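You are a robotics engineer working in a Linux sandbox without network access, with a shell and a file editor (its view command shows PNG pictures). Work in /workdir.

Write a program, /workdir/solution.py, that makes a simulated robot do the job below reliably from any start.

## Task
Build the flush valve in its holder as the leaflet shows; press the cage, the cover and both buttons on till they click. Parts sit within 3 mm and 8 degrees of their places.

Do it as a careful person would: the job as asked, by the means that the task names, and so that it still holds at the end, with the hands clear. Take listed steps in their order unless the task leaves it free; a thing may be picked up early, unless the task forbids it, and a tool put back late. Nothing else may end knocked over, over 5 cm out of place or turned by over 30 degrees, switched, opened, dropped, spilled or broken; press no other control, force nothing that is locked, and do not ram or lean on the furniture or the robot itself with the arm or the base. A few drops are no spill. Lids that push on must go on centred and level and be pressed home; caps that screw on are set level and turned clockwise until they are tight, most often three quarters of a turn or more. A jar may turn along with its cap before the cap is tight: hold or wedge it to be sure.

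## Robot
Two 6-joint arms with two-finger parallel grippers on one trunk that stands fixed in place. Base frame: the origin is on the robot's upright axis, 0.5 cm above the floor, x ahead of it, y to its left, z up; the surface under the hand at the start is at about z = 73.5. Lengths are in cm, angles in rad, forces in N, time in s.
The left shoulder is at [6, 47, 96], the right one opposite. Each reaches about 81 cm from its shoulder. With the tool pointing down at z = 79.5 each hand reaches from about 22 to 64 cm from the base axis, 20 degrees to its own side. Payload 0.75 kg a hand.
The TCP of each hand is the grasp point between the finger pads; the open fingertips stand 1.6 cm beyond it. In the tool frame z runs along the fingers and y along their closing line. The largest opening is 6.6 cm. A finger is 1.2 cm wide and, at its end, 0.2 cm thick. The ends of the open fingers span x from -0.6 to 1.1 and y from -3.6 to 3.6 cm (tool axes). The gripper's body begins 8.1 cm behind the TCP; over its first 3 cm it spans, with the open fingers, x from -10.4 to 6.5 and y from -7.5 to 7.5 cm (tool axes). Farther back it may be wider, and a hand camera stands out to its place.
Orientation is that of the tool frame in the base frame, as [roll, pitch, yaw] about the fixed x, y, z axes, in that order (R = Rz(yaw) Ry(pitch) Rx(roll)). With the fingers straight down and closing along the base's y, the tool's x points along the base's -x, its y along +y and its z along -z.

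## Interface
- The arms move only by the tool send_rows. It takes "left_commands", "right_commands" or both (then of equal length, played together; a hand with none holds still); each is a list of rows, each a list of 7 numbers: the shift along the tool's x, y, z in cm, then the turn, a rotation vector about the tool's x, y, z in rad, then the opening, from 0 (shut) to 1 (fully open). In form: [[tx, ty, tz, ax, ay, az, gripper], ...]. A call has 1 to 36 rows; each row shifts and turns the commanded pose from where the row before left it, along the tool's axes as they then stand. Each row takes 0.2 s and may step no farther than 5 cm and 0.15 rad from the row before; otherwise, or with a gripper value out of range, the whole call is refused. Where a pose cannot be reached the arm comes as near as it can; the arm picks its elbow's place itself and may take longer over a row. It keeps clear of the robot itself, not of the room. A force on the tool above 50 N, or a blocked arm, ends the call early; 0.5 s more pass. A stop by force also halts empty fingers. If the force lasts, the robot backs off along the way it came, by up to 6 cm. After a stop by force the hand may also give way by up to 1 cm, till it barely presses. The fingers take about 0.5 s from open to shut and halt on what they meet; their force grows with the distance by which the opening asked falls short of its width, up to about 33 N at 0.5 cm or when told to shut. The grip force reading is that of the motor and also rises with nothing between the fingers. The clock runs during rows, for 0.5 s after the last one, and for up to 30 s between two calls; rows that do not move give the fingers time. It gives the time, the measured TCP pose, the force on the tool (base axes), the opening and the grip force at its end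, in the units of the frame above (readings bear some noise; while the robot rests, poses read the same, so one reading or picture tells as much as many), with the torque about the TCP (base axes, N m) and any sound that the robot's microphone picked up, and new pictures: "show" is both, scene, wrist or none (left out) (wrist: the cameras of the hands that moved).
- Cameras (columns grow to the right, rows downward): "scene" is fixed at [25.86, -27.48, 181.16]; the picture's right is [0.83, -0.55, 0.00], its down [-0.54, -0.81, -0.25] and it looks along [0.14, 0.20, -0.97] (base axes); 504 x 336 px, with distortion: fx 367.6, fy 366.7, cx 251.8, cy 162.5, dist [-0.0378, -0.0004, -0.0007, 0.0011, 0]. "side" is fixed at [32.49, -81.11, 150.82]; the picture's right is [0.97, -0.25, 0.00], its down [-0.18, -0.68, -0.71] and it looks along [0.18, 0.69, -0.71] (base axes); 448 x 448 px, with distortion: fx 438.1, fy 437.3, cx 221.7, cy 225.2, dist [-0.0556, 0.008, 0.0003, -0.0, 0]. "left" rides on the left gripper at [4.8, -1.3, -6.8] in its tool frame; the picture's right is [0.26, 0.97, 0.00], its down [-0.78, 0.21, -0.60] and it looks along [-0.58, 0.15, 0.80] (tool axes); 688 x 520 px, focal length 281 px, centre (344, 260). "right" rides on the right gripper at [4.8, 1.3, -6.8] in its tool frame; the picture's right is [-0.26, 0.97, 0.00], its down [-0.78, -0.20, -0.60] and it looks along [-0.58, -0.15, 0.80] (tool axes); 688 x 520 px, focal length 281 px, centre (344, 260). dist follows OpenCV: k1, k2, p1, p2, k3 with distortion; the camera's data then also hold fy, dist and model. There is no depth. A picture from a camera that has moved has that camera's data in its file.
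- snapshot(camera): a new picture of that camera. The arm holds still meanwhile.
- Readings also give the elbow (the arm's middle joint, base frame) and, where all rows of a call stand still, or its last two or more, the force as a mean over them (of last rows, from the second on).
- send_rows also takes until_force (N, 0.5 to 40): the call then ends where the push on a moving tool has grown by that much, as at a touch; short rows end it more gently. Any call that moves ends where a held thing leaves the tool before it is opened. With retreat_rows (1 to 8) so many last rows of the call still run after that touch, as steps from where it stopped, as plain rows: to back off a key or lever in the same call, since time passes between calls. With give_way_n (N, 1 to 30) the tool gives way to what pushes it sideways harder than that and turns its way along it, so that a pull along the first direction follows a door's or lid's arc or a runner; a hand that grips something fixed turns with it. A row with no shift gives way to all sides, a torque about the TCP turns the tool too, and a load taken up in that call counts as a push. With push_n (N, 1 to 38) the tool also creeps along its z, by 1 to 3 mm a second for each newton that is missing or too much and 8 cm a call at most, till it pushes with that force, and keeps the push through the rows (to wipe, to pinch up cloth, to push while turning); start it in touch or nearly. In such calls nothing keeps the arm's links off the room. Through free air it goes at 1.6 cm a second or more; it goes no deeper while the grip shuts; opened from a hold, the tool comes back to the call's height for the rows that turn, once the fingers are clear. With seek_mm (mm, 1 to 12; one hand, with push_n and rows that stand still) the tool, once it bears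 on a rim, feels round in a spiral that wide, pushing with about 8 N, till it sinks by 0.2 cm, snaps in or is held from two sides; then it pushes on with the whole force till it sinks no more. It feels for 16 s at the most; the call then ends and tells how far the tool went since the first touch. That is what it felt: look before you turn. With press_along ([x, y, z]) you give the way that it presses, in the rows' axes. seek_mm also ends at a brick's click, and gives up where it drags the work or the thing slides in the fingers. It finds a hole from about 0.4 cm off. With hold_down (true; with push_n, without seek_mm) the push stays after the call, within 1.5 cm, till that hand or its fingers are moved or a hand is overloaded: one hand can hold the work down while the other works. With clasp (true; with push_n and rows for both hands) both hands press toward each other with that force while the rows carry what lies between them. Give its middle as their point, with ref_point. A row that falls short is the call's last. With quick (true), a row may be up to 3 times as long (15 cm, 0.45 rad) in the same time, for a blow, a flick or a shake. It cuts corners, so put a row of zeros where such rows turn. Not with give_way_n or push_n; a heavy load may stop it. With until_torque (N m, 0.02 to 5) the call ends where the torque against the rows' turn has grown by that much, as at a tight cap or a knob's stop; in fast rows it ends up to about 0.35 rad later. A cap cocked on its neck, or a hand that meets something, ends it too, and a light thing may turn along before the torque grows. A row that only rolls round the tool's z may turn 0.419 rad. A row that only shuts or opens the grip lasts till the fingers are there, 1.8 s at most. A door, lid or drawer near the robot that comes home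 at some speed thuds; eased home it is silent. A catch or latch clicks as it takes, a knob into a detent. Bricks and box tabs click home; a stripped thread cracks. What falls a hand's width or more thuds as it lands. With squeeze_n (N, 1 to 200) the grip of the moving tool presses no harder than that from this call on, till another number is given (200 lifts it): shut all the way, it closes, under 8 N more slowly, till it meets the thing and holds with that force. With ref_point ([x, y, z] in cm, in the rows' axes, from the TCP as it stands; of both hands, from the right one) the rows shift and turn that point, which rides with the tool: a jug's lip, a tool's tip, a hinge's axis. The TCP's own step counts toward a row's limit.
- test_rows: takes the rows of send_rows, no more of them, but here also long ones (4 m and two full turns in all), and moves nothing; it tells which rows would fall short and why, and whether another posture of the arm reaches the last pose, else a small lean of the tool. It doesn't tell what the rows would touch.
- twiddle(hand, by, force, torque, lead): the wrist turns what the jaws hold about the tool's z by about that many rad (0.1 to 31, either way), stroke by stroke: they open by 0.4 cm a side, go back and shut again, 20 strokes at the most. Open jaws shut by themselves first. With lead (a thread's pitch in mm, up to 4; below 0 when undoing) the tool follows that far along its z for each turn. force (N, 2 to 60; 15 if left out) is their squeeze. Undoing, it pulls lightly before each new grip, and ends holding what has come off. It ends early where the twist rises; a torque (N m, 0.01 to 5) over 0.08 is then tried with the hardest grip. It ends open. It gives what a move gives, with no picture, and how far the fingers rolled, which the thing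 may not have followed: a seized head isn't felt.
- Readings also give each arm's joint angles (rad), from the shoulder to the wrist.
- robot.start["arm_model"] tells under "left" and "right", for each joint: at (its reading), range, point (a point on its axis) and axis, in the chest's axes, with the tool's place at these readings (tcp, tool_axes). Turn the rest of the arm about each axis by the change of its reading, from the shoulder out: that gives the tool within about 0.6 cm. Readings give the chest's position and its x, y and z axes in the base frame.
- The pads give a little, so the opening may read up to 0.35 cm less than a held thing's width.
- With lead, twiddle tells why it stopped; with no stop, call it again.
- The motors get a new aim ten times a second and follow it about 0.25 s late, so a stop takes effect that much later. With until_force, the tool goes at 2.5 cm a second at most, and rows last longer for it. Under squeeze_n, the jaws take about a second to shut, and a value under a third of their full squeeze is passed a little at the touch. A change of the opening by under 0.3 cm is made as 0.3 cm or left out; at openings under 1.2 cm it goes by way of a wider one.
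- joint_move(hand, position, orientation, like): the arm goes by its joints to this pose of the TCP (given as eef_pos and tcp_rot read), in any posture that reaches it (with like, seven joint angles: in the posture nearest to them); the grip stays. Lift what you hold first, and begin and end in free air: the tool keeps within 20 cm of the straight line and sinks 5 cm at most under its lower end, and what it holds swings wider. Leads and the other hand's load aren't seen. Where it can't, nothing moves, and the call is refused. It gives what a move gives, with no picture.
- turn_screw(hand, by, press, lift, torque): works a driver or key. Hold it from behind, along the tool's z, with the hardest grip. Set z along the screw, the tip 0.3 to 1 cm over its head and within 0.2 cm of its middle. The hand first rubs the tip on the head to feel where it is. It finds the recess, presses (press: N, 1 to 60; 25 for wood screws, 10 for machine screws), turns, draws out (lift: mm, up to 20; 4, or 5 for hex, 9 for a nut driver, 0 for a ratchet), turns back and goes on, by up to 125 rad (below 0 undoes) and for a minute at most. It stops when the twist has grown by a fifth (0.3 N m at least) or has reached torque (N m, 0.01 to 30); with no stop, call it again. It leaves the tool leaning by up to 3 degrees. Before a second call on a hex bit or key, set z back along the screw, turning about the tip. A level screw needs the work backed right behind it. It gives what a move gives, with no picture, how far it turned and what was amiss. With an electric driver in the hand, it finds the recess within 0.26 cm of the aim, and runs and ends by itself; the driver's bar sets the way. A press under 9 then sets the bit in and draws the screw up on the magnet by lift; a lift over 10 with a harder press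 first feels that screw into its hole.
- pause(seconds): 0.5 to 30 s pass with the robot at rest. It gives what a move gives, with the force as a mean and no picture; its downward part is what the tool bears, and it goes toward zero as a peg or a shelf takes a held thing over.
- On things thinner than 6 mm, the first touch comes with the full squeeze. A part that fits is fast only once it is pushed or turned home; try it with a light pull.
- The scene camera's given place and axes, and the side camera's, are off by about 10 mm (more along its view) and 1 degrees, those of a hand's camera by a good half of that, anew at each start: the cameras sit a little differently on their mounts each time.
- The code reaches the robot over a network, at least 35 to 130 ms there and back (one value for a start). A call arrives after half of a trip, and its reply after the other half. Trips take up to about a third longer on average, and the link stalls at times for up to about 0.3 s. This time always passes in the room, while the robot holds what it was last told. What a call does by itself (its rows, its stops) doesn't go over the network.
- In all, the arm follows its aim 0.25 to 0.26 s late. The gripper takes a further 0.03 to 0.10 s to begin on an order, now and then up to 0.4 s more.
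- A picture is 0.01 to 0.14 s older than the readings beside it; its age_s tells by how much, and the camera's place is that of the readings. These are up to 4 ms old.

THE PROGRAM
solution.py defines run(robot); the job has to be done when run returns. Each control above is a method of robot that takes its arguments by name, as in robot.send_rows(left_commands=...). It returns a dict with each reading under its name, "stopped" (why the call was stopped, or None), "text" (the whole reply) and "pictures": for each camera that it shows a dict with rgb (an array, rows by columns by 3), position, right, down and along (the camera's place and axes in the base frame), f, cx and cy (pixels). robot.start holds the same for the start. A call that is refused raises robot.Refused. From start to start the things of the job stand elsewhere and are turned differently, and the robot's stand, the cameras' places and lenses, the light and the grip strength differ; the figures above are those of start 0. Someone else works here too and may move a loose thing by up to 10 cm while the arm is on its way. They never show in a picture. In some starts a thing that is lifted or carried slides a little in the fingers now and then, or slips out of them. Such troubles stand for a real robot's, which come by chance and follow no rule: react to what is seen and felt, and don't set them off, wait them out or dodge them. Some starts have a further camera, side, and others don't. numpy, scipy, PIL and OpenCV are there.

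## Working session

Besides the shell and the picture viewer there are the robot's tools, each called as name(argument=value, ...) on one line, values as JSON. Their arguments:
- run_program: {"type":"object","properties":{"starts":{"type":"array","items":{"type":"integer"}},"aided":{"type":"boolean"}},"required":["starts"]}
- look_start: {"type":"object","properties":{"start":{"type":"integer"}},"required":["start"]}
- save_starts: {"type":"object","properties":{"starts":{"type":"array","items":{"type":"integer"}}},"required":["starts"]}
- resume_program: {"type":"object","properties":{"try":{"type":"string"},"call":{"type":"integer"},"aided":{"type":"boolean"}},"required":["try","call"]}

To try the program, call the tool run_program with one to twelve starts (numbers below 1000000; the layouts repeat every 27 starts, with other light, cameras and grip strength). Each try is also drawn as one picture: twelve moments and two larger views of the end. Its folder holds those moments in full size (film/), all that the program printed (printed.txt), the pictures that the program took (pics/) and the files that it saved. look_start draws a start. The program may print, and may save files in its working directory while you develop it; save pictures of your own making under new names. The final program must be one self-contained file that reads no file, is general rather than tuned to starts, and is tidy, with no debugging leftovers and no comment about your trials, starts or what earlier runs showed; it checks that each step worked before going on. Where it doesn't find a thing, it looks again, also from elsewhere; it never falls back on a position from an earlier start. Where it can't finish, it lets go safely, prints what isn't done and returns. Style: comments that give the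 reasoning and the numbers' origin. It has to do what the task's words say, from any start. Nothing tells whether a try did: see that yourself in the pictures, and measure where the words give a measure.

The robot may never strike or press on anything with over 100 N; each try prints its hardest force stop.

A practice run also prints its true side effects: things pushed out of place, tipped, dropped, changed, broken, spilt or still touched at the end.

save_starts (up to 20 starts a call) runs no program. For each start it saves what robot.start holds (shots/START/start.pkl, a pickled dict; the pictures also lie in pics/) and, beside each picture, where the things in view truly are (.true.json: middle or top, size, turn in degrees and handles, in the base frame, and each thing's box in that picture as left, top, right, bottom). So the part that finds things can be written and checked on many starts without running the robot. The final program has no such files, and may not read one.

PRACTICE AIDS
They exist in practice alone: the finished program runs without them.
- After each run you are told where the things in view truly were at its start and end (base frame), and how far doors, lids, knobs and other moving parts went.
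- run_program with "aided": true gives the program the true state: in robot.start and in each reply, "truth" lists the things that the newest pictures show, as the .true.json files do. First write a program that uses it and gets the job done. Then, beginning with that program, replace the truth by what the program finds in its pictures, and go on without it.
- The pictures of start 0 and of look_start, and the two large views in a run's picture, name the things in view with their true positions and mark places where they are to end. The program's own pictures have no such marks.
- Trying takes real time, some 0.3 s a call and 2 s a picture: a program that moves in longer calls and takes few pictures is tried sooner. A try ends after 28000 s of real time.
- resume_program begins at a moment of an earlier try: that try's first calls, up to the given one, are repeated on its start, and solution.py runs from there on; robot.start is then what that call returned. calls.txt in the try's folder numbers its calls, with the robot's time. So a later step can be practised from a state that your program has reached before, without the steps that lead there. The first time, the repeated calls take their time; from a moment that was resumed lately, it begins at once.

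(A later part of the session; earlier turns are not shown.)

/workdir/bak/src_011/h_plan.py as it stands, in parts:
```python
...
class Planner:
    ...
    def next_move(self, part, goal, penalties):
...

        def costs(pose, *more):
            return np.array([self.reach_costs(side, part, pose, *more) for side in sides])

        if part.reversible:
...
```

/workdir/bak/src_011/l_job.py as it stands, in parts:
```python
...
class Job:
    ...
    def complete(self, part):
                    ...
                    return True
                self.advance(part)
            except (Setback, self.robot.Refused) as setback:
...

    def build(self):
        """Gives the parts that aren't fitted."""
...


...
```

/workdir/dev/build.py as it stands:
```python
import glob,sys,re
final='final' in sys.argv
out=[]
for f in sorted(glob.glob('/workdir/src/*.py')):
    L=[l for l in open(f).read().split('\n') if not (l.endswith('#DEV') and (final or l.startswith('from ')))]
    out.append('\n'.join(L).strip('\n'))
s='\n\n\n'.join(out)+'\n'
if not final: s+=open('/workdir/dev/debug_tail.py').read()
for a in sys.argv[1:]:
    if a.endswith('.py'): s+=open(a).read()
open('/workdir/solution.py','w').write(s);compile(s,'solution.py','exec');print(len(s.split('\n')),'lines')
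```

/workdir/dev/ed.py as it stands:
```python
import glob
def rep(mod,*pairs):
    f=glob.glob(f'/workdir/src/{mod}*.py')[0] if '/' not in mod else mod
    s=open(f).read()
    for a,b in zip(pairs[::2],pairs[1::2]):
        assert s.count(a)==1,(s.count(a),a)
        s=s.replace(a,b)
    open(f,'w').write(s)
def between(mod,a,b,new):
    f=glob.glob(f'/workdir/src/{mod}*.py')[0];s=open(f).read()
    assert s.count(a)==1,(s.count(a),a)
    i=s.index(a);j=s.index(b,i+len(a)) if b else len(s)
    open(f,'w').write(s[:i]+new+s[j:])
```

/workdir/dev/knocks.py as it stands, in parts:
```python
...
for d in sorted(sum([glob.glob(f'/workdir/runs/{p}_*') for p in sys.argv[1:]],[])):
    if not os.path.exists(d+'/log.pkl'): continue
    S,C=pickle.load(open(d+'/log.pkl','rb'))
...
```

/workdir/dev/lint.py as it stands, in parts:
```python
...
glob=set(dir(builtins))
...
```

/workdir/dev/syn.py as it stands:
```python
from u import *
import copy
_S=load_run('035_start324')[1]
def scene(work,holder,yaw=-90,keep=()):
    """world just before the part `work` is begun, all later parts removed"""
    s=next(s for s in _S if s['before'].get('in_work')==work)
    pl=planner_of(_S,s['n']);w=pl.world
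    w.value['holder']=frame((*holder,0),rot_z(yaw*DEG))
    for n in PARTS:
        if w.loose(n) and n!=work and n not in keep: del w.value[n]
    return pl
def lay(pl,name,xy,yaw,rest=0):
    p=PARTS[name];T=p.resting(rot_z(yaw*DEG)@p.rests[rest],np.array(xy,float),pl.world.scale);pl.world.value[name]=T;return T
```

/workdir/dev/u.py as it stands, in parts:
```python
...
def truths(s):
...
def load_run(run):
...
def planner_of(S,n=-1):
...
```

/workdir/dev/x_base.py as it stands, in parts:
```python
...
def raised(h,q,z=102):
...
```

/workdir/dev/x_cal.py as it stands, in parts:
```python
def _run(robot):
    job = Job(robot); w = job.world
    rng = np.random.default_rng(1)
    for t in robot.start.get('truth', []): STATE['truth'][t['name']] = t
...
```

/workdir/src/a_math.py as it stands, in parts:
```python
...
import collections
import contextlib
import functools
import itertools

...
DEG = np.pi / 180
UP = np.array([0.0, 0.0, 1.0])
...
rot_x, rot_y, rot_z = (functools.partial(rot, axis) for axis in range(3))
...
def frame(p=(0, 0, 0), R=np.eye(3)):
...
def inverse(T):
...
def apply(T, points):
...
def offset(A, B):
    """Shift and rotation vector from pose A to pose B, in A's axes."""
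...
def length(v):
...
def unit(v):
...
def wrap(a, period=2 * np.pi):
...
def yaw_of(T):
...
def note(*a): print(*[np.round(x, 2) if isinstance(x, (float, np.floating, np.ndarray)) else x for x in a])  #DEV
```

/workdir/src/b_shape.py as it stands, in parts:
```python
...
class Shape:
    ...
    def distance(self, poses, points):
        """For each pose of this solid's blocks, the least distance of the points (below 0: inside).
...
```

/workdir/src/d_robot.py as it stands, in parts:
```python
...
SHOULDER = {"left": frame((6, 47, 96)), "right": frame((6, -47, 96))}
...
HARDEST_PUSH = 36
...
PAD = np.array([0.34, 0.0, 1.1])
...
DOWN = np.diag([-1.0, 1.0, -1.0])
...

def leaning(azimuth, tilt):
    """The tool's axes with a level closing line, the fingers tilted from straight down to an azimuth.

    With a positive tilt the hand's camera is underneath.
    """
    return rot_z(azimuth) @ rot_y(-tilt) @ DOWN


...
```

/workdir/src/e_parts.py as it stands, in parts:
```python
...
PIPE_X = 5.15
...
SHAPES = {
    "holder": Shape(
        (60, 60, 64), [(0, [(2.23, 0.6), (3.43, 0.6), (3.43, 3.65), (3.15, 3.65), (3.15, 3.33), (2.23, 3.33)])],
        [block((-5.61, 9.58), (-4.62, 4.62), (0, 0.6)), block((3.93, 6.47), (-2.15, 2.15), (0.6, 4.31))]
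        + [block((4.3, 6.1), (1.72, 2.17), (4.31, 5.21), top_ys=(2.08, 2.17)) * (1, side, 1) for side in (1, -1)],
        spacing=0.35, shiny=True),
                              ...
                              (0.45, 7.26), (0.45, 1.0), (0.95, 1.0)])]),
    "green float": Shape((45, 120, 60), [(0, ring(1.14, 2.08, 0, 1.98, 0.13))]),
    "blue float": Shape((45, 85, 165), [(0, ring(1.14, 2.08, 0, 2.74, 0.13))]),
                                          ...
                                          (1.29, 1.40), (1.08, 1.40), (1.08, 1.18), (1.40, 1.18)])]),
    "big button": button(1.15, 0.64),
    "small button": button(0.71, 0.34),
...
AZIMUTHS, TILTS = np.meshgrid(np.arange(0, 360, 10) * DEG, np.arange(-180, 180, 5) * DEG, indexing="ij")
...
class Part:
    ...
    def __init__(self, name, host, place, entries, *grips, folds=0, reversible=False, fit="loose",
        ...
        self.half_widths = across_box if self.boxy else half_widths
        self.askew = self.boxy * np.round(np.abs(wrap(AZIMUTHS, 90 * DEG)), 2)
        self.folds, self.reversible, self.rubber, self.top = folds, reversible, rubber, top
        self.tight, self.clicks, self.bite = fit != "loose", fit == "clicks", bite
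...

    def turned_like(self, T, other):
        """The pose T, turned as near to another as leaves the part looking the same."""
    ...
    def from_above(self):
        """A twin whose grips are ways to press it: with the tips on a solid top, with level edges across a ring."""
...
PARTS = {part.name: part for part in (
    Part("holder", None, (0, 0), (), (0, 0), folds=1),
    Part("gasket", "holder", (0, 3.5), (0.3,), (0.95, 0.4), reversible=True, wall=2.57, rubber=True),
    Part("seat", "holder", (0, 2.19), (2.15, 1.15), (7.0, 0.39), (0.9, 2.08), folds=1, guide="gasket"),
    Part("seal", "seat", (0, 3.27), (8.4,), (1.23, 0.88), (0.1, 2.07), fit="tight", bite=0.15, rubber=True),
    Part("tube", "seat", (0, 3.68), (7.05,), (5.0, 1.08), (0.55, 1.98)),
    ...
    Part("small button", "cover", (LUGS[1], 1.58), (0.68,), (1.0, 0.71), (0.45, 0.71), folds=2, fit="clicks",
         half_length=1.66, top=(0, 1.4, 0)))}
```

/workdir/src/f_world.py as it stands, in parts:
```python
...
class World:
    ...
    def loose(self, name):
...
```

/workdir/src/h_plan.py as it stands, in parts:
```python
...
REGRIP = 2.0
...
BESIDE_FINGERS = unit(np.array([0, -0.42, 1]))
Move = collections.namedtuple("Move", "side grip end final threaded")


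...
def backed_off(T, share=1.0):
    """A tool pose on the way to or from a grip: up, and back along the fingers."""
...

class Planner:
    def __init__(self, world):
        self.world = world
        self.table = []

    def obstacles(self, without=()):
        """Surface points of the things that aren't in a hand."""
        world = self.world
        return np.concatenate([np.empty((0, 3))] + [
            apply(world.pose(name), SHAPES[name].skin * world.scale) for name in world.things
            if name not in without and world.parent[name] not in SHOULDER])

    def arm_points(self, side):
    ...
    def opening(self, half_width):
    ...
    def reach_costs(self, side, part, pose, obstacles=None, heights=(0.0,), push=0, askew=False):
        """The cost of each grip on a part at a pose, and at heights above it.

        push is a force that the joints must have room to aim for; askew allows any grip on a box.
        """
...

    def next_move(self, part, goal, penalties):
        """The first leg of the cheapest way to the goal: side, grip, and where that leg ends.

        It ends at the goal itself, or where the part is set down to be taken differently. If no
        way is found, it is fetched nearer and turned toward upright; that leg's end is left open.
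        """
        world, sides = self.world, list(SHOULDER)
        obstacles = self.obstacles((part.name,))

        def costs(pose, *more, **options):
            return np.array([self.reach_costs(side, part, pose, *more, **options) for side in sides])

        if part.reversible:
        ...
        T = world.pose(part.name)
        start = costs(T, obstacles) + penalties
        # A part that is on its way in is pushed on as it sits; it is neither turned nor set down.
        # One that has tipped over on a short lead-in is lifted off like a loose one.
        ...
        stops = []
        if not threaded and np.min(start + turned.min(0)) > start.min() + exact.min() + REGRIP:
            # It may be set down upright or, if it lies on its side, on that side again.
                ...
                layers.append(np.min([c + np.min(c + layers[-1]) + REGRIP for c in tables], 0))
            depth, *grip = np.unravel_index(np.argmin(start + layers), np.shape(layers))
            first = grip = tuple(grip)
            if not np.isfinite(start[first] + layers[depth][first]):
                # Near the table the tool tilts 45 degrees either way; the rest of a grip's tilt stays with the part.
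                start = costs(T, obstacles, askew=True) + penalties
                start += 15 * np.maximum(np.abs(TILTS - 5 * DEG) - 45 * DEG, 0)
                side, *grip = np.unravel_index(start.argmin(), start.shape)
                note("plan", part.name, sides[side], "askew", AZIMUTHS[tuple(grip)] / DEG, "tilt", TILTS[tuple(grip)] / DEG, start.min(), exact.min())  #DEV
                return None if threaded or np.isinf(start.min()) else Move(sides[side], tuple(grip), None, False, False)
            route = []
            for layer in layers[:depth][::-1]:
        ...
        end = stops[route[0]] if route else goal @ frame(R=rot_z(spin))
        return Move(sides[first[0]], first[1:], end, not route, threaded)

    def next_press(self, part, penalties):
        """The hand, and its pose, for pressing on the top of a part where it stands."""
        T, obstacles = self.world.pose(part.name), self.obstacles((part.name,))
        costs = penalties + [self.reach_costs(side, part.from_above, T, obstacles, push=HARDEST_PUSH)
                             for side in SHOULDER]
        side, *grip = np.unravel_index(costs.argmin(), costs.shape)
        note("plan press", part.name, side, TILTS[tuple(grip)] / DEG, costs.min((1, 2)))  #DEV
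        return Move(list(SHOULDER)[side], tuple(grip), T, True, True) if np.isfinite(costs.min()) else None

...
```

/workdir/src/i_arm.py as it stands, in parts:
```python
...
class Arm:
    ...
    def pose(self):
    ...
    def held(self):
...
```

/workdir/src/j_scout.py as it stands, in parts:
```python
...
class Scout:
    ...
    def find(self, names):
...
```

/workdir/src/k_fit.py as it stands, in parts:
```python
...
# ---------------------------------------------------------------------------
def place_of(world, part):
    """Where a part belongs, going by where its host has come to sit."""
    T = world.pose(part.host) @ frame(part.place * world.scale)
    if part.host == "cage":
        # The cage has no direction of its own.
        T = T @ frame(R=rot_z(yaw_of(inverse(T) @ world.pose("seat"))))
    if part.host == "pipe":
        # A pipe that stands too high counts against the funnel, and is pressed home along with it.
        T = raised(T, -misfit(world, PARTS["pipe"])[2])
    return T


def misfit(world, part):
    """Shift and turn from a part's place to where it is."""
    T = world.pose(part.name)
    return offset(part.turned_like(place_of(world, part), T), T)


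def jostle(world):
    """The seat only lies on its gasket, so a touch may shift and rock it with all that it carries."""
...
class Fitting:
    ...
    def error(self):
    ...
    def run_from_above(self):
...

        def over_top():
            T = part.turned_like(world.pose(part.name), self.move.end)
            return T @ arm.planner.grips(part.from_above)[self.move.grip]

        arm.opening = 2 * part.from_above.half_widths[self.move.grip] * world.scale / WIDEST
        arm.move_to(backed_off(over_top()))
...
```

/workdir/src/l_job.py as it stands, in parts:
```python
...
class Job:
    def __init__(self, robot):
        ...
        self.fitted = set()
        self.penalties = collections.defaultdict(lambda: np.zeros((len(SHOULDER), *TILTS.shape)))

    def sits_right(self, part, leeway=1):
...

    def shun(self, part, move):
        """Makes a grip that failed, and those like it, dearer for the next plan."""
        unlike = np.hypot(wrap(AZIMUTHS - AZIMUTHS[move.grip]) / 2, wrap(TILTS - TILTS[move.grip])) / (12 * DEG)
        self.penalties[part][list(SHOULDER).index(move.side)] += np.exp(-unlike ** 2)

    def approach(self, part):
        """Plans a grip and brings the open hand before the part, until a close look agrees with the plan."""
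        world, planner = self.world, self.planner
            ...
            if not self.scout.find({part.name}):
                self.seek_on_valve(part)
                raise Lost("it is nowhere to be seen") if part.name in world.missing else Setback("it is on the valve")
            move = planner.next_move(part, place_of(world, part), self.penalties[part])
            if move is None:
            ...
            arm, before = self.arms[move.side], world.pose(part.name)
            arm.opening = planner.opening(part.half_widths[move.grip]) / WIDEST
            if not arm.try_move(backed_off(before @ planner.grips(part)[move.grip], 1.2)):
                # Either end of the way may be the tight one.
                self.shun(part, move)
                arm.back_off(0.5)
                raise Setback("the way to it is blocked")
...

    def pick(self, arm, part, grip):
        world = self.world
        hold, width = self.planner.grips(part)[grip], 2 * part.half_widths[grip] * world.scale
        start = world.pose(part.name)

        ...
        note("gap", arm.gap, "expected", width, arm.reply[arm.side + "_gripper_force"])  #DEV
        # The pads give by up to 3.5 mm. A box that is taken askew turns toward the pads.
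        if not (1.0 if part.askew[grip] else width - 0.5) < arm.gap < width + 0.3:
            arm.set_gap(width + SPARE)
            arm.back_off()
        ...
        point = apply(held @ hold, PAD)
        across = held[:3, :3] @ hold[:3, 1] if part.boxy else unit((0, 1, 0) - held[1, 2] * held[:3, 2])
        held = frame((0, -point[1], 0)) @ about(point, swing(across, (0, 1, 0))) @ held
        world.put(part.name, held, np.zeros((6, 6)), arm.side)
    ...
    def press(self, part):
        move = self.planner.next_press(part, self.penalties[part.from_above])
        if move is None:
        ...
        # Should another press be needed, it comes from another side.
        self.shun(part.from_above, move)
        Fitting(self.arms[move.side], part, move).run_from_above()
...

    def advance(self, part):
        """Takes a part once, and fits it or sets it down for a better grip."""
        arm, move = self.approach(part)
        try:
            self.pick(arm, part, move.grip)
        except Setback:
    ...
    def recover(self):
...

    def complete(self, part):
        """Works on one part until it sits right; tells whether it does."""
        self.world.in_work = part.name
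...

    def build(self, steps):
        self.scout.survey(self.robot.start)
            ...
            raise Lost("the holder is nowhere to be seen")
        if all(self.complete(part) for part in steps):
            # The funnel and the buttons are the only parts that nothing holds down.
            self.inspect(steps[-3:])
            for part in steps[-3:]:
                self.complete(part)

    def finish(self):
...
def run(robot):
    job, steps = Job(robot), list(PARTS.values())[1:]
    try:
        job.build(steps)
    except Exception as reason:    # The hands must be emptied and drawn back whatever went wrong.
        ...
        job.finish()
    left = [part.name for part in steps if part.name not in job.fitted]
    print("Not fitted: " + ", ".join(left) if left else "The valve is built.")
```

View /tmp/a.png

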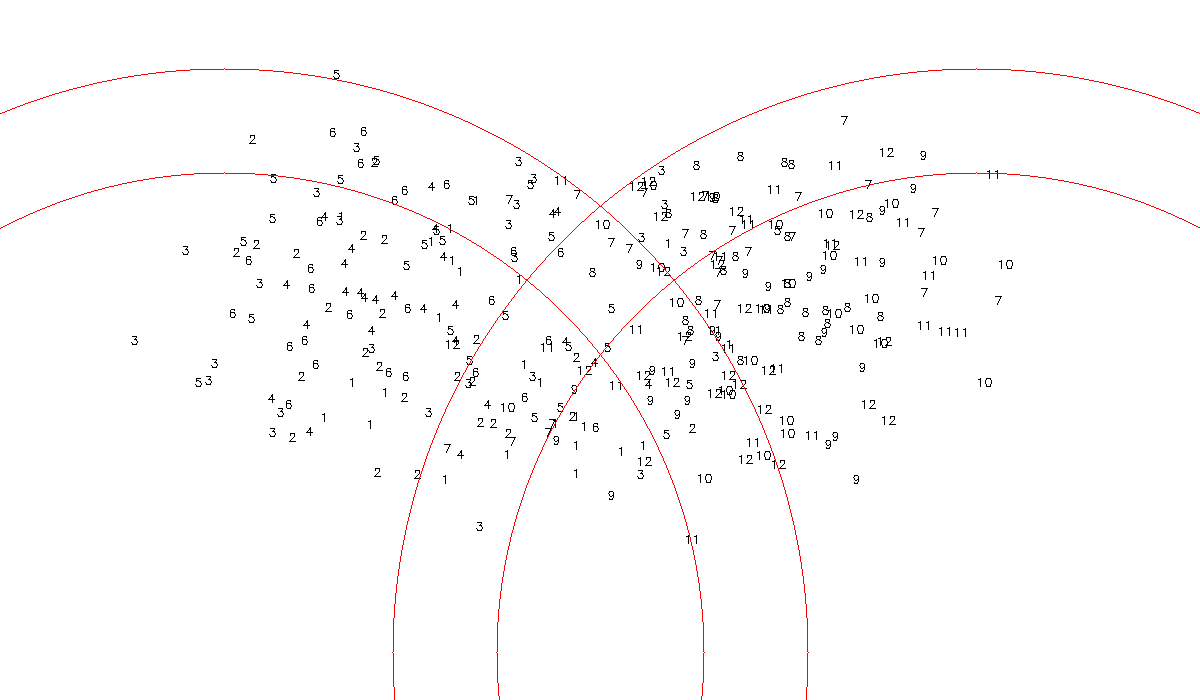

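```bash
cd /workdir && cat >> dev/syn.py <<'E'
HOLDERS={0:(49.3,-7.6,-85),1:(47.8,-0.3,-88),2:(49.1,-4.4,-93),3:(53.7,7.4,-95),4:(47.4,-0.9,-90),5:(47.2,9.4,-83),6:(49.9,-4.2,-95),7:(48.3,2.3,-88),8:(49.8,1.4,-87),9:(52.9,3.6,-89),10:(47.8,1.7,-87),14:(47.4,9.7,-91),15:(49.8,15.7,-82),16:(47.4,5.5,-84),17:(52.9,4.2,-87),18:(52.9,2.3,-94),19:(50.9,3.8,-83),20:(49.2,-5.6,-94),21:(50.8,8.3,-92),22:(51.6,4,-85),23:(52,13.4,-91),24:(51.2,3.2,-88),25:(49.8,11.3,-84)}
for s,r in ((11,'033_start281'),(12,'034_start309'),(13,'034_start310')):
    t=load_run(r)[1][-1]['truth'];HOLDERS[s]=(*t['tank gasket']['centre'][:2],t['valve seat']['yaw'])
def layout(work,s,rng=None):
    pl=scene(work,HOLDERS[s][:2],HOLDERS[s][2]);w=pl.world;tr=truths(s)
    w.value['robot']=frame(-(tr['gasket']['centre'][2]-.4)*UP)
    for h in SHOULDER:
        w.value[h+' shoulder']=SHOULDER[h];w.value[h]=frame()
        w.value[h+' offsets']=np.zeros(6) if rng is None else rng.normal(size=6)*np.repeat([.3*DEG,2.5*DEG],3)
    return pl,tr
E
cat > /tmp/a.py <<'E'
from syn import *
for d in sorted(glob.glob('/workdir/runs/035_*'))[:8]:
    v=pickle.load(open(d+'/log.pkl','rb'))[0][-1]['after']['value'];print(v['left offsets']/DEG,offset(SHOULDER['left'],v['left shoulder'])/np.repeat([1,DEG],3))
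R=[]
for s in range(26):
    for n,t in truths(s).items():
        if n in PARTS: c=np.array(t['centre']);R.append((min(length((S[:3,3]-c)[:2]) for S in SHOULDER.values()),s,n,c[:2],t['yaw']))
R.sort(key=lambda r:-r[0])
kinds=['seal','tube','green float','cage','cover','funnel','big button']
print(kinds)
for r,s,n,xy,yaw in R[:18]:
    out=[]
    for k in kinds:
        pl,tr=layout(k,s);p=PARTS[k];T=lay(pl,k,xy,yaw,1 if k=='cage' else 0)
        if k=='cage': assert abs(T[2,2])<.5
        c=[min(pl.reach_costs(h,p,T,ob,askew=True).min() for h in SHOULDER) for ob in (pl.obstacles(set(PARTS)-{'holder'}),pl.obstacles((k,)))]
        out.append('%4.1f/%4.1f'%tuple(c))
    print(round(r,1),'%2d'%s,n[:6].ljust(6),*out)
E
time dev/py /tmp/a.py
```

```text
[-0.37  0.3  -0.16  1.7  -0.42 -0.58] [ 0.04 -0.1   0.    0.05 -0.12 -0.18]
[ 0.22  0.24 -0.41 -2.6  -2.2  -2.13] [-0.76  0.44 -0.01 -0.06  0.47  0.37]
[-0.33  0.22 -0.1   1.73 -0.39 -0.74] [ 0.2  -0.16 -0.06  0.11 -0.18 -0.15]
[ 0.51 -0.07  0.33 -1.86  1.72 -1.3 ] [ 0.03 -0.01  0.06 -0.1   0.21  0.23]
[-0.05  0.2  -0.04 -0.35 -1.61  0.21] [-0.62  0.19 -0.05 -0.05 -0.09 -0.02]
[ 0.38  0.58 -0.17 -0.78  0.62 -0.  ] [-0.32  0.22  0.01 -0.01 -0.36  0.11]
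[-0.3   0.38  0.1   2.52  0.72 -0.26] [ 0.25 -0.33 -0.07  0.03 -0.38 -0.11]
[-0.2  -0.22  0.3   1.67 -1.52  0.26] [-0.2  -0.03 -0.07  0.03  0.1  -0.1 ]
['seal', 'tube', 'green float', 'cage', 'cover', 'funnel', 'big button']
73.0 21 green   4.7/ 4.7  1.4/ 1.4  4.0/ 4.0  2.8/ 2.8  inf/ inf  2.9/ 2.9  4.6/ 4.6
72.2  5 small   3.4/ 3.4  1.2/ 1.2  3.1/ 3.1  5.6/ 5.8  inf/ inf  2.6/ 2.6  2.4/ 2.4
71.9  3 small   3.3/ 3.3  1.2/ 1.2  3.1/ 3.1  3.1/ 3.2  3.2/ 3.4  2.5/ 2.5  4.9/ 5.1
71.8 22 seal    3.2/ 3.2  1.3/ 1.3  2.9/ 2.9  2.6/ 2.6  inf/ inf  2.5/ 2.5  2.6/ 2.6
71.6  3 cage   14.1/ inf  1.5/ inf  inf/ inf  6.5/ inf  inf/ inf  4.6/ inf  inf/ inf
71.6 23 big bu  5.4/ inf  1.4/ 2.4  4.6/ inf  3.8/15.7  3.8/ inf  3.2/ inf  6.6/ inf
71.3  8 funnel  3.3/ 3.3  1.2/ 1.2  3.0/ 3.0  6.1/ 7.9  inf/ inf  2.3/ 2.3  2.3/ 2.3
70.8 11 seal    3.1/ 3.1  1.1/ 1.1  2.7/ 2.8  2.6/ 2.6  4.9/ 6.1  2.4/ 2.4  3.5/ 3.5
70.7 21 cage    2.8/ 2.8  1.1/ 1.1  2.4/ 2.4  2.6/ 2.6  2.7/ 2.7  2.2/ 2.2  2.1/ 2.1
70.3 10 funnel  3.5/ 3.8  1.1/ 1.2  3.7/ 4.1  3.9/ 6.9 10.9/ inf  2.9/ 4.6  3.4/ inf
70.0 12 seal    3.2/ 3.4  1.1/ 1.1  2.5/ 3.1  5.1/ 5.2  inf/ inf  2.2/ 2.5  1.8/ 3.9
69.9  5 pipe    2.7/ 2.7  1.1/ 1.1  2.2/ 2.2  2.8/ 2.8  3.3/ 3.3  2.2/ 2.2  3.1/ 3.1
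69.2 18 green   2.7/ 2.7  1.1/ 1.1  2.3/ 2.3  2.6/ 2.6  3.7/ 3.9  2.1/ 2.1  2.3/ 2.3
68.5  1 cage    5.4/ 5.8  1.1/ 1.6  5.0/ inf  5.4/ inf 13.3/ inf  3.1/ inf  6.3/ inf
68.4 24 tube    3.0/ 3.0  1.1/ 1.1  3.6/ 3.6  4.4/ inf  8.6/ inf  2.5/ 2.7  2.5/ 2.6
68.4 16 pipe    2.6/ 2.6  1.1/ 1.1  2.2/ 2.2  3.7/ 3.7  2.8/ 2.8  2.1/ 2.1  1.2/ 1.2
68.1 20 seal    3.7/ 3.8  1.1/ 1.1  2.8/ 3.2  2.7/ 3.0  2.9/ 3.1  2.2/ 2.4  2.4/ 4.6
68.0 17 cage    2.6/ 2.6  1.1/ 1.1  2.1/ 2.1  3.0/ 3.0  2.7/ 2.7  2.1/ 2.1  1.5/ 1.5
real	0m9.156s
user	0m7.959s
sys	0m0.423s
```

```bash
cd /workdir && grep -n "in_work\|handled" src/*.py; grep -n "def confirm" -A32 src/g_sight.py; grep -h "askew" runs/03*/log.txt | cut -c1-100 | head -20
```

```text
src/f_world.py:21:        self.in_work, self.clicked, self.handled = None, set(), set()
src/f_world.py:47:        perched = part.name in self.handled and SHAPES["holder"].distance(
src/g_sight.py:131:            name not in world.handled or p.name in world.things and length(offset(T, world.pose(p.name))[:3]) < 2)]
src/i_arm.py:64:            self.world.clicked.add(self.world.in_work)
src/l_job.py:101:        world.handled.add(part.name)
src/l_job.py:223:        self.world.in_work = part.name
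122:    def confirm(self, part):
123-        """Checks a loose part against its look-alikes: itself turned or on another face, or the other button."""
124-        world, name = self.world, part.name
125-        if not world.loose(name) or name in world.missing or self.fits[name].amount < 20:
126-            return
127-        T, others = world.pose(name), self.solids({name} | world.missing)
128-        level = T[:3, 2 if abs(T[2, 2]) < 0.8 else 0]
129-        # Once a button has been in the hand, it can only be mistaken for the other one where that one lies.
130-        kinds = [p for p in PARTS.values() if p is part or p.boxy and part.boxy and world.loose(p.name) and (
131-            name not in world.handled or p.name in world.things and length(offset(T, world.pose(p.name))[:3]) < 2)]
132-        rivals = [(kind, kind.resting(rot_z(yaw) @ rest, apply(T, part.shape.middle * world.scale), world.scale))
133-                  for kind in kinds for rest in kind.rests
134-                  for yaw in np.arctan2(level[1], level[0]) + np.arange(4) * 90 * DEG]
135-        rivals += [(part, T @ spin) for spin in part.false_spins if part.folds > 1 or abs(T[2, 2]) > 0.99]
136-
137-        def score(rival):
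138-            kind, pose = rival
139-            # The filter has bent the camera's place by a millimetre or two to suit what it believes.
140-            fit = self.guess(kind.name, pose, world.footing(kind, pose, 0.3, 8 * DEG) + spread(0.15, 0), others)
141-            # Standing upright is likeliest, and a button's mark settles the matter.
142-            mark = self.mark_score(fit) if kind.boxy else 0
143-            return fit.merit + 0.06 * (tilt_of(pose) < 0.1) + 0.04 * (pose is T) + mark
144-
145-        kind, pose = max([(part, T)] + rivals, key=score)
146-        if kind is not part or length(offset(T, part.turned_like(pose, T))[3:]) > 0.25:
147-            note("confirm", name, tilt_of(T) / DEG, score((part, T)), kind.name, tilt_of(pose) / DEG, score((kind, pose)))  #DEV
148-            world.missing = (world.missing | {name}) - {kind.name}
149-            self.enter(kind.name, pose, world.missing)
150-        if self.fits[name].merit < 0.45 and self.fits[name].amount > 40:
151-            world.missing.add(name)
152-
153-    @functools.cached_property
154-    def ground(self):
494 plan small button right askew 60.00 tilt 45.00 4.51 2.81
128 plan seal left askew 270.00 tilt 155.00 39.54 3.24
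561 plan funnel right askew 80.00 tilt -135.00 27.06 0.47
512 plan small button right askew 60.00 tilt 45.00 4.36 2.41
119 plan seal left askew 340.00 tilt 140.00 34.67 3.36
132 plan seal left askew 340.00 tilt 140.00 34.71 3.40
146 plan seal left askew 340.00 tilt 140.00 34.76 3.43
892 plan small button right askew 30.00 tilt -20.00 11.15 2.45
898 plan small button right askew 30.00 tilt -20.00 10.60 2.45
904 plan small button right askew 30.00 tilt -20.00 9.93 2.44
910 plan small button right askew 30.00 tilt -20.00 9.93 2.44
916 plan small button right askew 30.00 tilt -20.00 10.14 2.44
922 plan small button right askew 30.00 tilt -20.00 10.15 2.44
928 plan small button right askew 30.00 tilt -20.00 10.16 2.44
934 plan small button right askew 30.00 tilt -20.00 10.13 2.43
940 plan small button right askew 30.00 tilt -20.00 10.13 2.43
946 plan small button right askew 30.00 tilt -20.00 10.16 2.43
952 plan small button right askew 30.00 tilt -20.00 10.31 2.42
958 plan small button right askew 30.00 tilt -20.00 10.38 2.42
542 plan small button right askew 60.00 tilt 45.00 4.49 2.73
```

```bash
cd /workdir && cat > /tmp/a.py <<'E'
from syn import *
def grips(self, part):
    scale = self.world.scale
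    R=rot_z(AZIMUTHS) @ rot_x(getattr(part,'slant',0)) @ leaning(0, TILTS)
    return frame(part.grip_points * scale, R) @ frame(part.aside * scale - PAD)
Planner.grips=grips
def twin(p,slant=0,ear=False,short=0):
    t=copy.copy(p);t.slant=slant*DEG
    if ear: t.grip_points=p.grip_points+(PIPE_X,0,0);t.half_widths=0*p.half_widths+1.72
    if slant: t.half_widths=t.half_widths+.3
    if short: t.aside=t.aside+(0,0,-short)
    return t
rng=np.random.default_rng(int(sys.argv[1]))
mode=sys.argv[2]
for k in (['seal','green float','cage','cover','funnel','big button'] if mode=='far' else ['green float','cover','funnel','big button','small button']):
    p=PARTS[k]
    sets=dict(plain=[p],short=[twin(p,0,short=.3)],slant=[twin(p,15),twin(p,-15)],slantshort=[twin(p,15,short=.3),twin(p,-15,short=.3)],s25=[twin(p,25,short=.3),twin(p,-25,short=.3)])
    if k=='cover': sets['ear']=[twin(p,0,True)]
    bad=collections.Counter();N=0
    while N<60:
        s=int(rng.integers(26));h=np.array(HOLDERS[s][:2])
        xy=np.array([rng.uniform(55,68),rng.uniform(-14,14)]) if mode=='far' else h+rng.uniform(-12,12,2)+(0,-2)
        r=min(length(S[:2,3]-xy) for S in SHOULDER.values())
        if r>72.3: continue
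        pl,tr=layout(k,s,rng)
        T=lay(pl,k,xy,rng.uniform(0,360),(1 if k=='cage' else 0) if mode=='far' else int(rng.integers(len(p.rests))))
        if SHAPES['holder'].distance(pl.world.pose('holder')[None],apply(T,p.shape.skin))[0]<(2 if mode=='far' else .1): continue
        N+=1;ob=pl.obstacles(set(PARTS)-{'holder'} if mode=='far' else (k,))
        for lab,ts in sets.items():
            c=min(pl.reach_costs(h,t,T,ob,askew=True).min() for h in SHOULDER for t in ts)
            if lab=='plain' and c<99: break
            bad[lab]+=c>99
    print(mode,k,{a:int(b) for a,b in bad.items()},flush=True)
E
(dev/py /tmp/a.py 0 far > /tmp/o1 2>&1 & dev/py /tmp/a.py 0 near > /tmp/o2 2>&1; wait; cat /tmp/o1 /tmp/o2)
```

```text
far seal {'plain': 1, 'short': 1, 'slant': 0, 'slantshort': 0, 's25': 1}
far green float {}
far cage {}
far cover {'plain': 5, 'short': 3, 'slant': 5, 'slantshort': 0, 's25': 5, 'ear': 3}
far funnel {}
far big button {}
near green float {'plain': 5, 'short': 4, 'slant': 3, 'slantshort': 1, 's25': 2}
near cover {'plain': 8, 'short': 8, 'slant': 6, 'slantshort': 4, 's25': 5, 'ear': 6}
near funnel {'plain': 5, 'short': 5, 'slant': 5, 'slantshort': 5, 's25': 5}
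near big button {'plain': 9, 'short': 7, 'slant': 7, 'slantshort': 7, 's25': 6}
near small button {'plain': 4, 'short': 2, 'slant': 2, 'slantshort': 1, 's25': 1}
```

```bash
cd /workdir && diff -rq src bak/src_036; cat > /tmp/e.py <<'E'
from ed import *
rep('a_',"import contextlib\n","import contextlib\nimport copy\n")
rep('d_','''def leaning(azimuth, tilt):
    """The tool's axes with a level closing line, the fingers tilted from straight down to an azimuth.

    With a positive tilt the hand's camera is underneath.
    """
    return rot_z(azimuth) @ rot_y(-tilt) @ DOWN
''','''def leaning(azimuth, tilt, slant=0.0):
    """The tool's axes, the fingers tilted from straight down to an azimuth, their closing line on a slant.

    With a positive tilt the hand's camera is underneath.
    """
    return rot_z(azimuth) @ rot_x(slant) @ rot_y(-tilt) @ DOWN
''')
rep('e_',"        self.askew = self.boxy * np.round(np.abs(wrap(AZIMUTHS, 90 * DEG)), 2)\n",
"        self.askew, self.slant = self.boxy * np.round(np.abs(wrap(AZIMUTHS, 90 * DEG)), 2), 0.0\n",
'''    @functools.cached_property
    def rests(self):
''','''    @functools.cached_property
    def makeshifts(self):
        """Twins whose grips only serve to fetch it from an awkward spot: with the very tips, and on a slant.

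        At more than 15 degrees the lower finger would meet the table beside a flat part.
        """
        twins = [copy.copy(self), copy.copy(self)]
        for twin, slant in zip(twins, (15, -15)):
            twin.slant, twin.askew = slant * DEG, self.askew + 2
            twin.aside, twin.half_widths = self.aside - 0.3 * UP, self.half_widths + 0.3
        return twins

    @functools.cached_property
    def rests(self):
''')
rep('h_','''Move = collections.namedtuple("Move", "side grip end final threaded")
''','''# A grip is an index into the table of azimuths and tilts; kind is the part or the twin of it whose table is meant.
Move = collections.namedtuple("Move", "side kind grip end final threaded")
''','''        self.table = []

''','''        self.table = []
        self.penalties = collections.defaultdict(lambda: np.zeros((len(SHOULDER), *TILTS.shape)))

    def shun(self, move):
        """Makes a grip that failed, and those like it, dearer for the next plan."""
        unlike = np.hypot(wrap(AZIMUTHS - AZIMUTHS[move.grip]) / 2, wrap(TILTS - TILTS[move.grip])) / (12 * DEG)
        self.penalties[move.kind][list(SHOULDER).index(move.side)] += np.exp(-unlike ** 2)

''','''        scale = self.world.scale
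        return frame(part.grip_points * scale, leaning(AZIMUTHS, TILTS)) @ frame(part.aside * scale - PAD)
''','''        scale, axes = self.world.scale, leaning(AZIMUTHS, TILTS, part.slant)
        return frame(part.grip_points * scale, axes) @ frame(part.aside * scale - PAD)
''',"askew allows any grip on a box.","askew allows grips that aren't square to the part.",
'''    def next_move(self, part, goal, penalties):
        """The first leg of the cheapest way to the goal: side, grip, and where that leg ends.

        It ends at the goal itself, or where the part is set down to be taken differently. If no
        way is found, it is fetched nearer and turned toward upright; that leg's end is left open.
        """
        world, sides = self.world, list(SHOULDER)
''','''    def future_place(self, part):
        """Where a part will be in the finished valve, going by the holder alone."""
        if not part.host:
            return self.world.pose(part.name)
        return self.future_place(PARTS[part.host]) @ frame(part.place * self.world.scale)

    def fetch_costs(self, kinds, obstacles):
        T = self.world.pose(kinds[0].name)
        return np.array([[self.reach_costs(side, kind, T, obstacles, askew=True) for side in SHOULDER]
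                         + self.penalties[kind] for kind in kinds])

    def shadowed(self, part):
        """Whether the growing valve will make a loose part much harder to reach than it is now."""
        earlier = list(PARTS.values())[:list(PARTS).index(part.name)]
        valve = np.concatenate([apply(self.future_place(p), p.shape.skin * self.world.scale) for p in earlier])
        # Its points are scattered by 8 mm, as the survey may be some millimetres off.
        valve += 0.8 * rot_z(np.arange(len(valve)))[:, 0]
        later = self.fetch_costs([part], np.r_[valve, self.obstacles([p.name for p in (part, *earlier)])]).min()
        gain = later - 2 * REGRIP
        return gain > 0 and gain > self.fetch_costs([part, *part.makeshifts], self.obstacles((part.name,))).min()

    def fetch(self, part):
        """A grip that only brings a part nearer and turns it toward upright; where that ends is left open."""
        kinds = [part, *part.makeshifts]
        costs = self.fetch_costs(kinds, self.obstacles((part.name,)))
        # Near the table the tool tilts 45 degrees either way; the rest of a grip's tilt stays with the part.
        costs += 15 * np.maximum(np.abs(TILTS - 5 * DEG) - 45 * DEG, 0)
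        k, side, *grip = np.unravel_index(costs.argmin(), costs.shape)
        note("plan", part.name, side, "askew", k, AZIMUTHS[tuple(grip)] / DEG, "tilt", TILTS[tuple(grip)] / DEG, costs.min((1, 2, 3)))  #DEV
        move = Move(list(SHOULDER)[side], kinds[k], tuple(grip), None, False, False)
        return move if np.isfinite(costs.min()) else None

    def next_move(self, part, goal, early=False):
        """The first leg of the cheapest way to the goal: side, grip, and where that leg ends.

        It ends at the goal itself, or where the part is set down to be taken differently; a part
        that is taken early has to be set down.
        """
        world, sides = self.world, list(SHOULDER)
''',"        start = costs(T, obstacles) + penalties\n","        start = costs(T, obstacles) + self.penalties[part]\n",
"        if not threaded and np.min(start + turned.min(0))","        if early or not threaded and np.min(start + turned.min(0))",
'''        def costs(pose, *more, **options):
            return np.array([self.reach_costs(side, part, pose, *more, **options) for side in sides])
''','''        def costs(pose, *more):
            return np.array([self.reach_costs(side, part, pose, *more) for side in sides])
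''',
'''            depth, *grip = np.unravel_index(np.argmin(start + layers), np.shape(layers))
            first = grip = tuple(grip)
            if not np.isfinite(start[first] + layers[depth][first]):
                # Near the table the tool tilts 45 degrees either way; the rest of a grip's tilt stays with the part.
                start = costs(T, obstacles, askew=True) + penalties
                start += 15 * np.maximum(np.abs(TILTS - 5 * DEG) - 45 * DEG, 0)
                side, *grip = np.unravel_index(start.argmin(), start.shape)
                note("plan", part.name, sides[side], "askew", AZIMUTHS[tuple(grip)] / DEG, "tilt", TILTS[tuple(grip)] / DEG, start.min(), exact.min())  #DEV
                return None if threaded or np.isinf(start.min()) else Move(sides[side], tuple(grip), None, False, False)
''','''            totals = start + layers
            totals[0] += np.inf if early else 0
            if np.isinf(totals.min()):
                return None if threaded else self.fetch(part)
            depth, *grip = np.unravel_index(totals.argmin(), totals.shape)
            first = grip = tuple(grip)
''',"Move(sides[first[0]], first[1:], end,","Move(sides[first[0]], part, first[1:], end,",
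'''    def next_press(self, part, penalties):
''','''    def next_press(self, part):
''','''        T, obstacles = self.world.pose(part.name), self.obstacles((part.name,))
        costs = penalties + [self.reach_costs(side, part.from_above, T, obstacles, push=HARDEST_PUSH)
                             for side in SHOULDER]
''','''        T, obstacles, kind = self.world.pose(part.name), self.obstacles((part.name,)), part.from_above
        costs = self.penalties[kind] + [self.reach_costs(side, kind, T, obstacles, push=HARDEST_PUSH)
                                        for side in SHOULDER]
''',"Move(list(SHOULDER)[side], tuple(grip), T, True, True)","Move(list(SHOULDER)[side], kind, tuple(grip), T, True, True)")
rep('k_',"arm.planner.grips(part.from_above)[self.move.grip]","arm.planner.grips(self.move.kind)[self.move.grip]",
"2 * part.from_above.half_widths[self.move.grip]","2 * self.move.kind.half_widths[self.move.grip]")
rep('l_',"        self.penalties = collections.defaultdict(lambda: np.zeros((len(SHOULDER), *TILTS.shape)))\n","",
'''    def shun(self, part, move):
        """Makes a grip that failed, and those like it, dearer for the next plan."""
        unlike = np.hypot(wrap(AZIMUTHS - AZIMUTHS[move.grip]) / 2, wrap(TILTS - TILTS[move.grip])) / (12 * DEG)
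        self.penalties[part][list(SHOULDER).index(move.side)] += np.exp(-unlike ** 2)

    def approach(self, part):
''','''    def approach(self, part, early):
''','''                self.seek_on_valve(part)
''','''                if not early:
                    self.seek_on_valve(part)
''',"planner.next_move(part, place_of(world, part), self.penalties[part])","planner.next_move(part, planner.future_place(part) if early else place_of(world, part), early)",
"planner.opening(part.half_widths[move.grip])","planner.opening(move.kind.half_widths[move.grip])",
"backed_off(before @ planner.grips(part)[move.grip], 1.2)","backed_off(before @ planner.grips(move.kind)[move.grip], 1.2)",
"                self.shun(part, move)\n                arm.back_off","                planner.shun(move)\n                arm.back_off",
'''    def pick(self, arm, part, grip):
        world = self.world
        hold, width = self.planner.grips(part)[grip], 2 * part.half_widths[grip] * world.scale
''','''    def pick(self, arm, part, move):
        world = self.world
        hold, width = self.planner.grips(move.kind)[move.grip], 2 * move.kind.half_widths[move.grip] * world.scale
''','''        # The pads give by up to 3.5 mm. A box that is taken askew turns toward the pads.
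        if not (1.0 if part.askew[grip] else width - 0.5) < arm.gap < width + 0.3:
''','''        # The pads give by up to 3.5 mm. A part that is taken askew turns toward the pads.
        if not (width / 4 if move.kind.askew[move.grip] else width - 0.5) < arm.gap < width + 0.3:
''','''        across = held[:3, :3] @ hold[:3, 1] if part.boxy else unit((0, 1, 0) - held[1, 2] * held[:3, 2])
''','''        across = unit(held[:3, :2] @ (hold[:2, 1] if part.boxy else held[1, :2]))
''',"self.planner.next_press(part, self.penalties[part.from_above])","self.planner.next_press(part)",
"self.shun(part.from_above, move)","self.planner.shun(move)",
'''    def advance(self, part):
''','''    def advance(self, part, early=False):
''',"self.approach(part)\n","self.approach(part, early)\n","self.pick(arm, part, move.grip)","self.pick(arm, part, move)",
"            self.shun(part, move)\n            raise","            self.planner.shun(move)\n            raise",
'''    def complete(self, part):
''','''    def fetch_early(self, part):
        """Brings a part out from behind the holder, if the valve is going to bar the way to it."""
        for _ in range(5):
            try:
                self.recover()
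                if part.name in self.world.handled:
                    self.scout.find({part.name})
                if part.name not in self.world.things or not self.planner.shadowed(part):
                    return
                note("== early", part.name)  #DEV
                self.advance(part, early=True)
            except Lost:
                return
            except Exception as setback:
                print(f"{part.name}: {setback}")
                if not isinstance(setback, Setback): note(traceback.format_exc())  #DEV
                note("SETBACK", part.name, setback)  #DEV

    def complete(self, part):
''','''        if all(self.complete(part) for part in steps):
            # The funnel and the buttons are the only parts that nothing holds down.
            self.inspect(steps[-3:])
            for part in steps[-3:]:
                self.complete(part)
''','''        for k, part in enumerate(steps):
            # Only these parts add much to the valve's height or width.
            if part.name in ("seat", "cage", "pipe"):
                for later in steps[k + 1:]:
                    self.fetch_early(later)
            if not self.complete(part):
                return
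        # The funnel and the buttons are the only parts that nothing holds down.
        self.inspect(steps[-3:])
        for part in steps[-3:]:
            self.complete(part)
''')
E
dev/py /tmp/e.py && grep -n "def recover" -A22 src/l_job.py
```

```text
197:    def recover(self):
198-        """Empties both hands: what is on its way in stays there, anything else goes back on the table."""
199-        world = self.world
200-        for arm in self.arms.values():
201-            if arm.held:
202-                part = PARTS[arm.held]
203-                error = misfit(world, part)
204-                astray, above = length(error[:2]), error[2] > part.entries[0] * world.scale - part.bite + 0.15
205-                if arm.gripping and (astray > OVER_PLACE or above):
206-                    with contextlib.suppress(Blocked):
207-                        arm.slide(raised(arm.pose, 2))
208-                    self.set_down(arm, part)
209-                elif astray < 3 * OVER_PLACE:    # A hand that slips off a part skids on by some centimetres.
210-                    arm.let_go(part.carrier)
211-                    self.spot_on_valve(part)
212-                else:
213-                    arm.let_go(None)
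214-                    self.write_off(part.name)
215-
216-    def fetch_early(self, part):
217-        """Brings a part out from behind the holder, if the valve is going to bar the way to it."""
218-        for _ in range(5):
219-            try:
```

```bash
cd /workdir && cat > /tmp/e.py <<'E'
from ed import *
old='''def place_of(world, part):
    """Where a part belongs, going by where its host has come to sit."""
    T = world.pose(part.host) @ frame(part.place * world.scale)
    if part.host == "cage":
        # The cage has no direction of its own.
        T = T @ frame(R=rot_z(yaw_of(inverse(T) @ world.pose("seat"))))
    if part.host == "pipe":
        # A pipe that stands too high counts against the funnel, and is pressed home along with it.
        T = raised(T, -misfit(world, PARTS["pipe"])[2])
    return T


def misfit(world, part):
    """Shift and turn from a part's place to where it is."""
    T = world.pose(part.name)
    return offset(part.turned_like(place_of(world, part), T), T)


'''
new=old.replace('''has come to sit."""
''','''has come to sit, or is going to."""
    if world.loose(part.host):
        return place_of(world, PARTS[part.host]) @ frame(part.place * world.scale)
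''')
rep('k_',old,'')
rep('h_','class Planner:\n',new+'class Planner:\n','''    def future_place(self, part):
        """Where a part will be in the finished valve, going by the holder alone."""
        if not part.host:
            return self.world.pose(part.name)
        return self.future_place(PARTS[part.host]) @ frame(part.place * self.world.scale)

''','','''        earlier = list(PARTS.values())[:list(PARTS).index(part.name)]
        valve = np.concatenate([apply(self.future_place(p), p.shape.skin * self.world.scale) for p in earlier])
''','''        world, earlier = self.world, STEPS[:STEPS.index(part)]
        valve = np.concatenate([apply(place_of(world, p), p.shape.skin * world.scale) for p in earlier])
''','''        later = self.fetch_costs([part], np.r_[valve, self.obstacles([p.name for p in (part, *earlier)])]).min()
        gain = later - 2 * REGRIP
        return gain > 0 and gain > self.fetch_costs([part, *part.makeshifts], self.obstacles((part.name,))).min()
''','''        later = self.fetch_costs([part], np.r_[valve, self.obstacles([p.name for p in (part, *earlier)])]).min()
        worth = later - 2 * REGRIP
        return worth > 0 and self.fetch_costs([part, *part.makeshifts], self.obstacles((part.name,))).min() < worth
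''','''    def next_move(self, part, goal, early=False):
        """The first leg of the cheapest way to the goal: side, grip, and where that leg ends.

        It ends at the goal itself, or where the part is set down to be taken differently; a part
        that is taken early has to be set down.
        """
        world, sides = self.world, list(SHOULDER)
        obstacles = self.obstacles((part.name,))
''','''    def next_move(self, part):
        """The first leg of a part's cheapest way to its place: side, grip, and where that leg ends.

        It ends at the place itself, or where the part is set down to be taken differently; a part
        that is taken before its turn has to be set down.
        """
        world, sides = self.world, list(SHOULDER)
        goal, early, obstacles = place_of(world, part), part.name != world.in_work, self.obstacles((part.name,))
''')
rep('e_','''         half_length=1.66, top=(0, 1.4, 0)))}
''','''         half_length=1.66, top=(0, 1.4, 0)))}
STEPS = list(PARTS.values())[1:]
''')
rep('l_',"def approach(self, part, early):","def approach(self, part):","if not early:","if part.name == world.in_work:",
"planner.next_move(part, planner.future_place(part) if early else place_of(world, part), early)","planner.next_move(part)",
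"def advance(self, part, early=False):","def advance(self, part):","self.approach(part, early)","self.approach(part)","self.advance(part, early=True)","self.advance(part)",
'''                astray, above = length(error[:2]), error[2] > part.entries[0] * world.scale - part.bite + 0.15
''','''                astray = length(error[:2]) if part.name == world.in_work else np.inf
                above = error[2] > part.entries[0] * world.scale - part.bite + 0.15
''',"    def build(self, steps):","    def build(self):","enumerate(steps)","enumerate(STEPS)","steps[k + 1:]","STEPS[k + 1:]","self.inspect(steps[-3:])","self.inspect(STEPS[-3:])","in steps[-3:]","in STEPS[-3:]",
"    job, steps = Job(robot), list(PARTS.values())[1:]\n","    job = Job(robot)\n","job.build(steps)","job.build()","for part in steps if","for part in STEPS if")
E
dev/py /tmp/e.py && python3 dev/build.py final && python3 dev/lint.py && cat > /tmp/a.py <<'E'
from syn import *
# which parts count as shadowed in past runs, just before the seat / cage / pipe
for d in sorted(glob.glob('/workdir/runs/035_*'))[1:]+['/workdir/runs/033_start281','/workdir/runs/034_start309','/workdir/runs/034_start310']:
    S=pickle.load(open(d+'/log.pkl','rb'))[0];out=[];t=time.time()
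    for work in ('seat','cage','pipe'):
        s=next(s for s in S if s['before'].get('in_work')==work);pl=planner_of(S,s['n']-1)
        out.append([p.name for p in STEPS[STEPS.index(PARTS[work])+1:] if pl.shadowed(p)])
    print(d[-3:],out,round(time.time()-t,1))
E
dev/py /tmp/a.py
```

```text
2495 lines
longest [115, 115, 115, 115, 115, 115, 115, 115, 116, 116, 116, 116, 116, 116, 116, 116, 117, 117, 117, 117, 117, 118, 118, 118, 118, 119, 119, 120, 120, 120]
324 [[], [], []] 1.8
325 [[], [], []] 1.6
326 [['seal'], [], []] 1.7
327 [[], [], []] 1.8
328 [[], [], []] 1.5
329 [[], [], []] 1.0
330 [[], [], []] 1.4
331 [[], [], []] 1.6
332 [[], [], []] 1.2
333 [[], [], []] 1.2
334 [[], [], []] 1.5
281 [[], [], []] 0.9
309 [[], [], []] 1.1
310 [[], [], []] 1.4
```

```bash
cd /workdir && cp -r src bak/src_037 && python3 dev/build.py
```

```text
2573 lines
```

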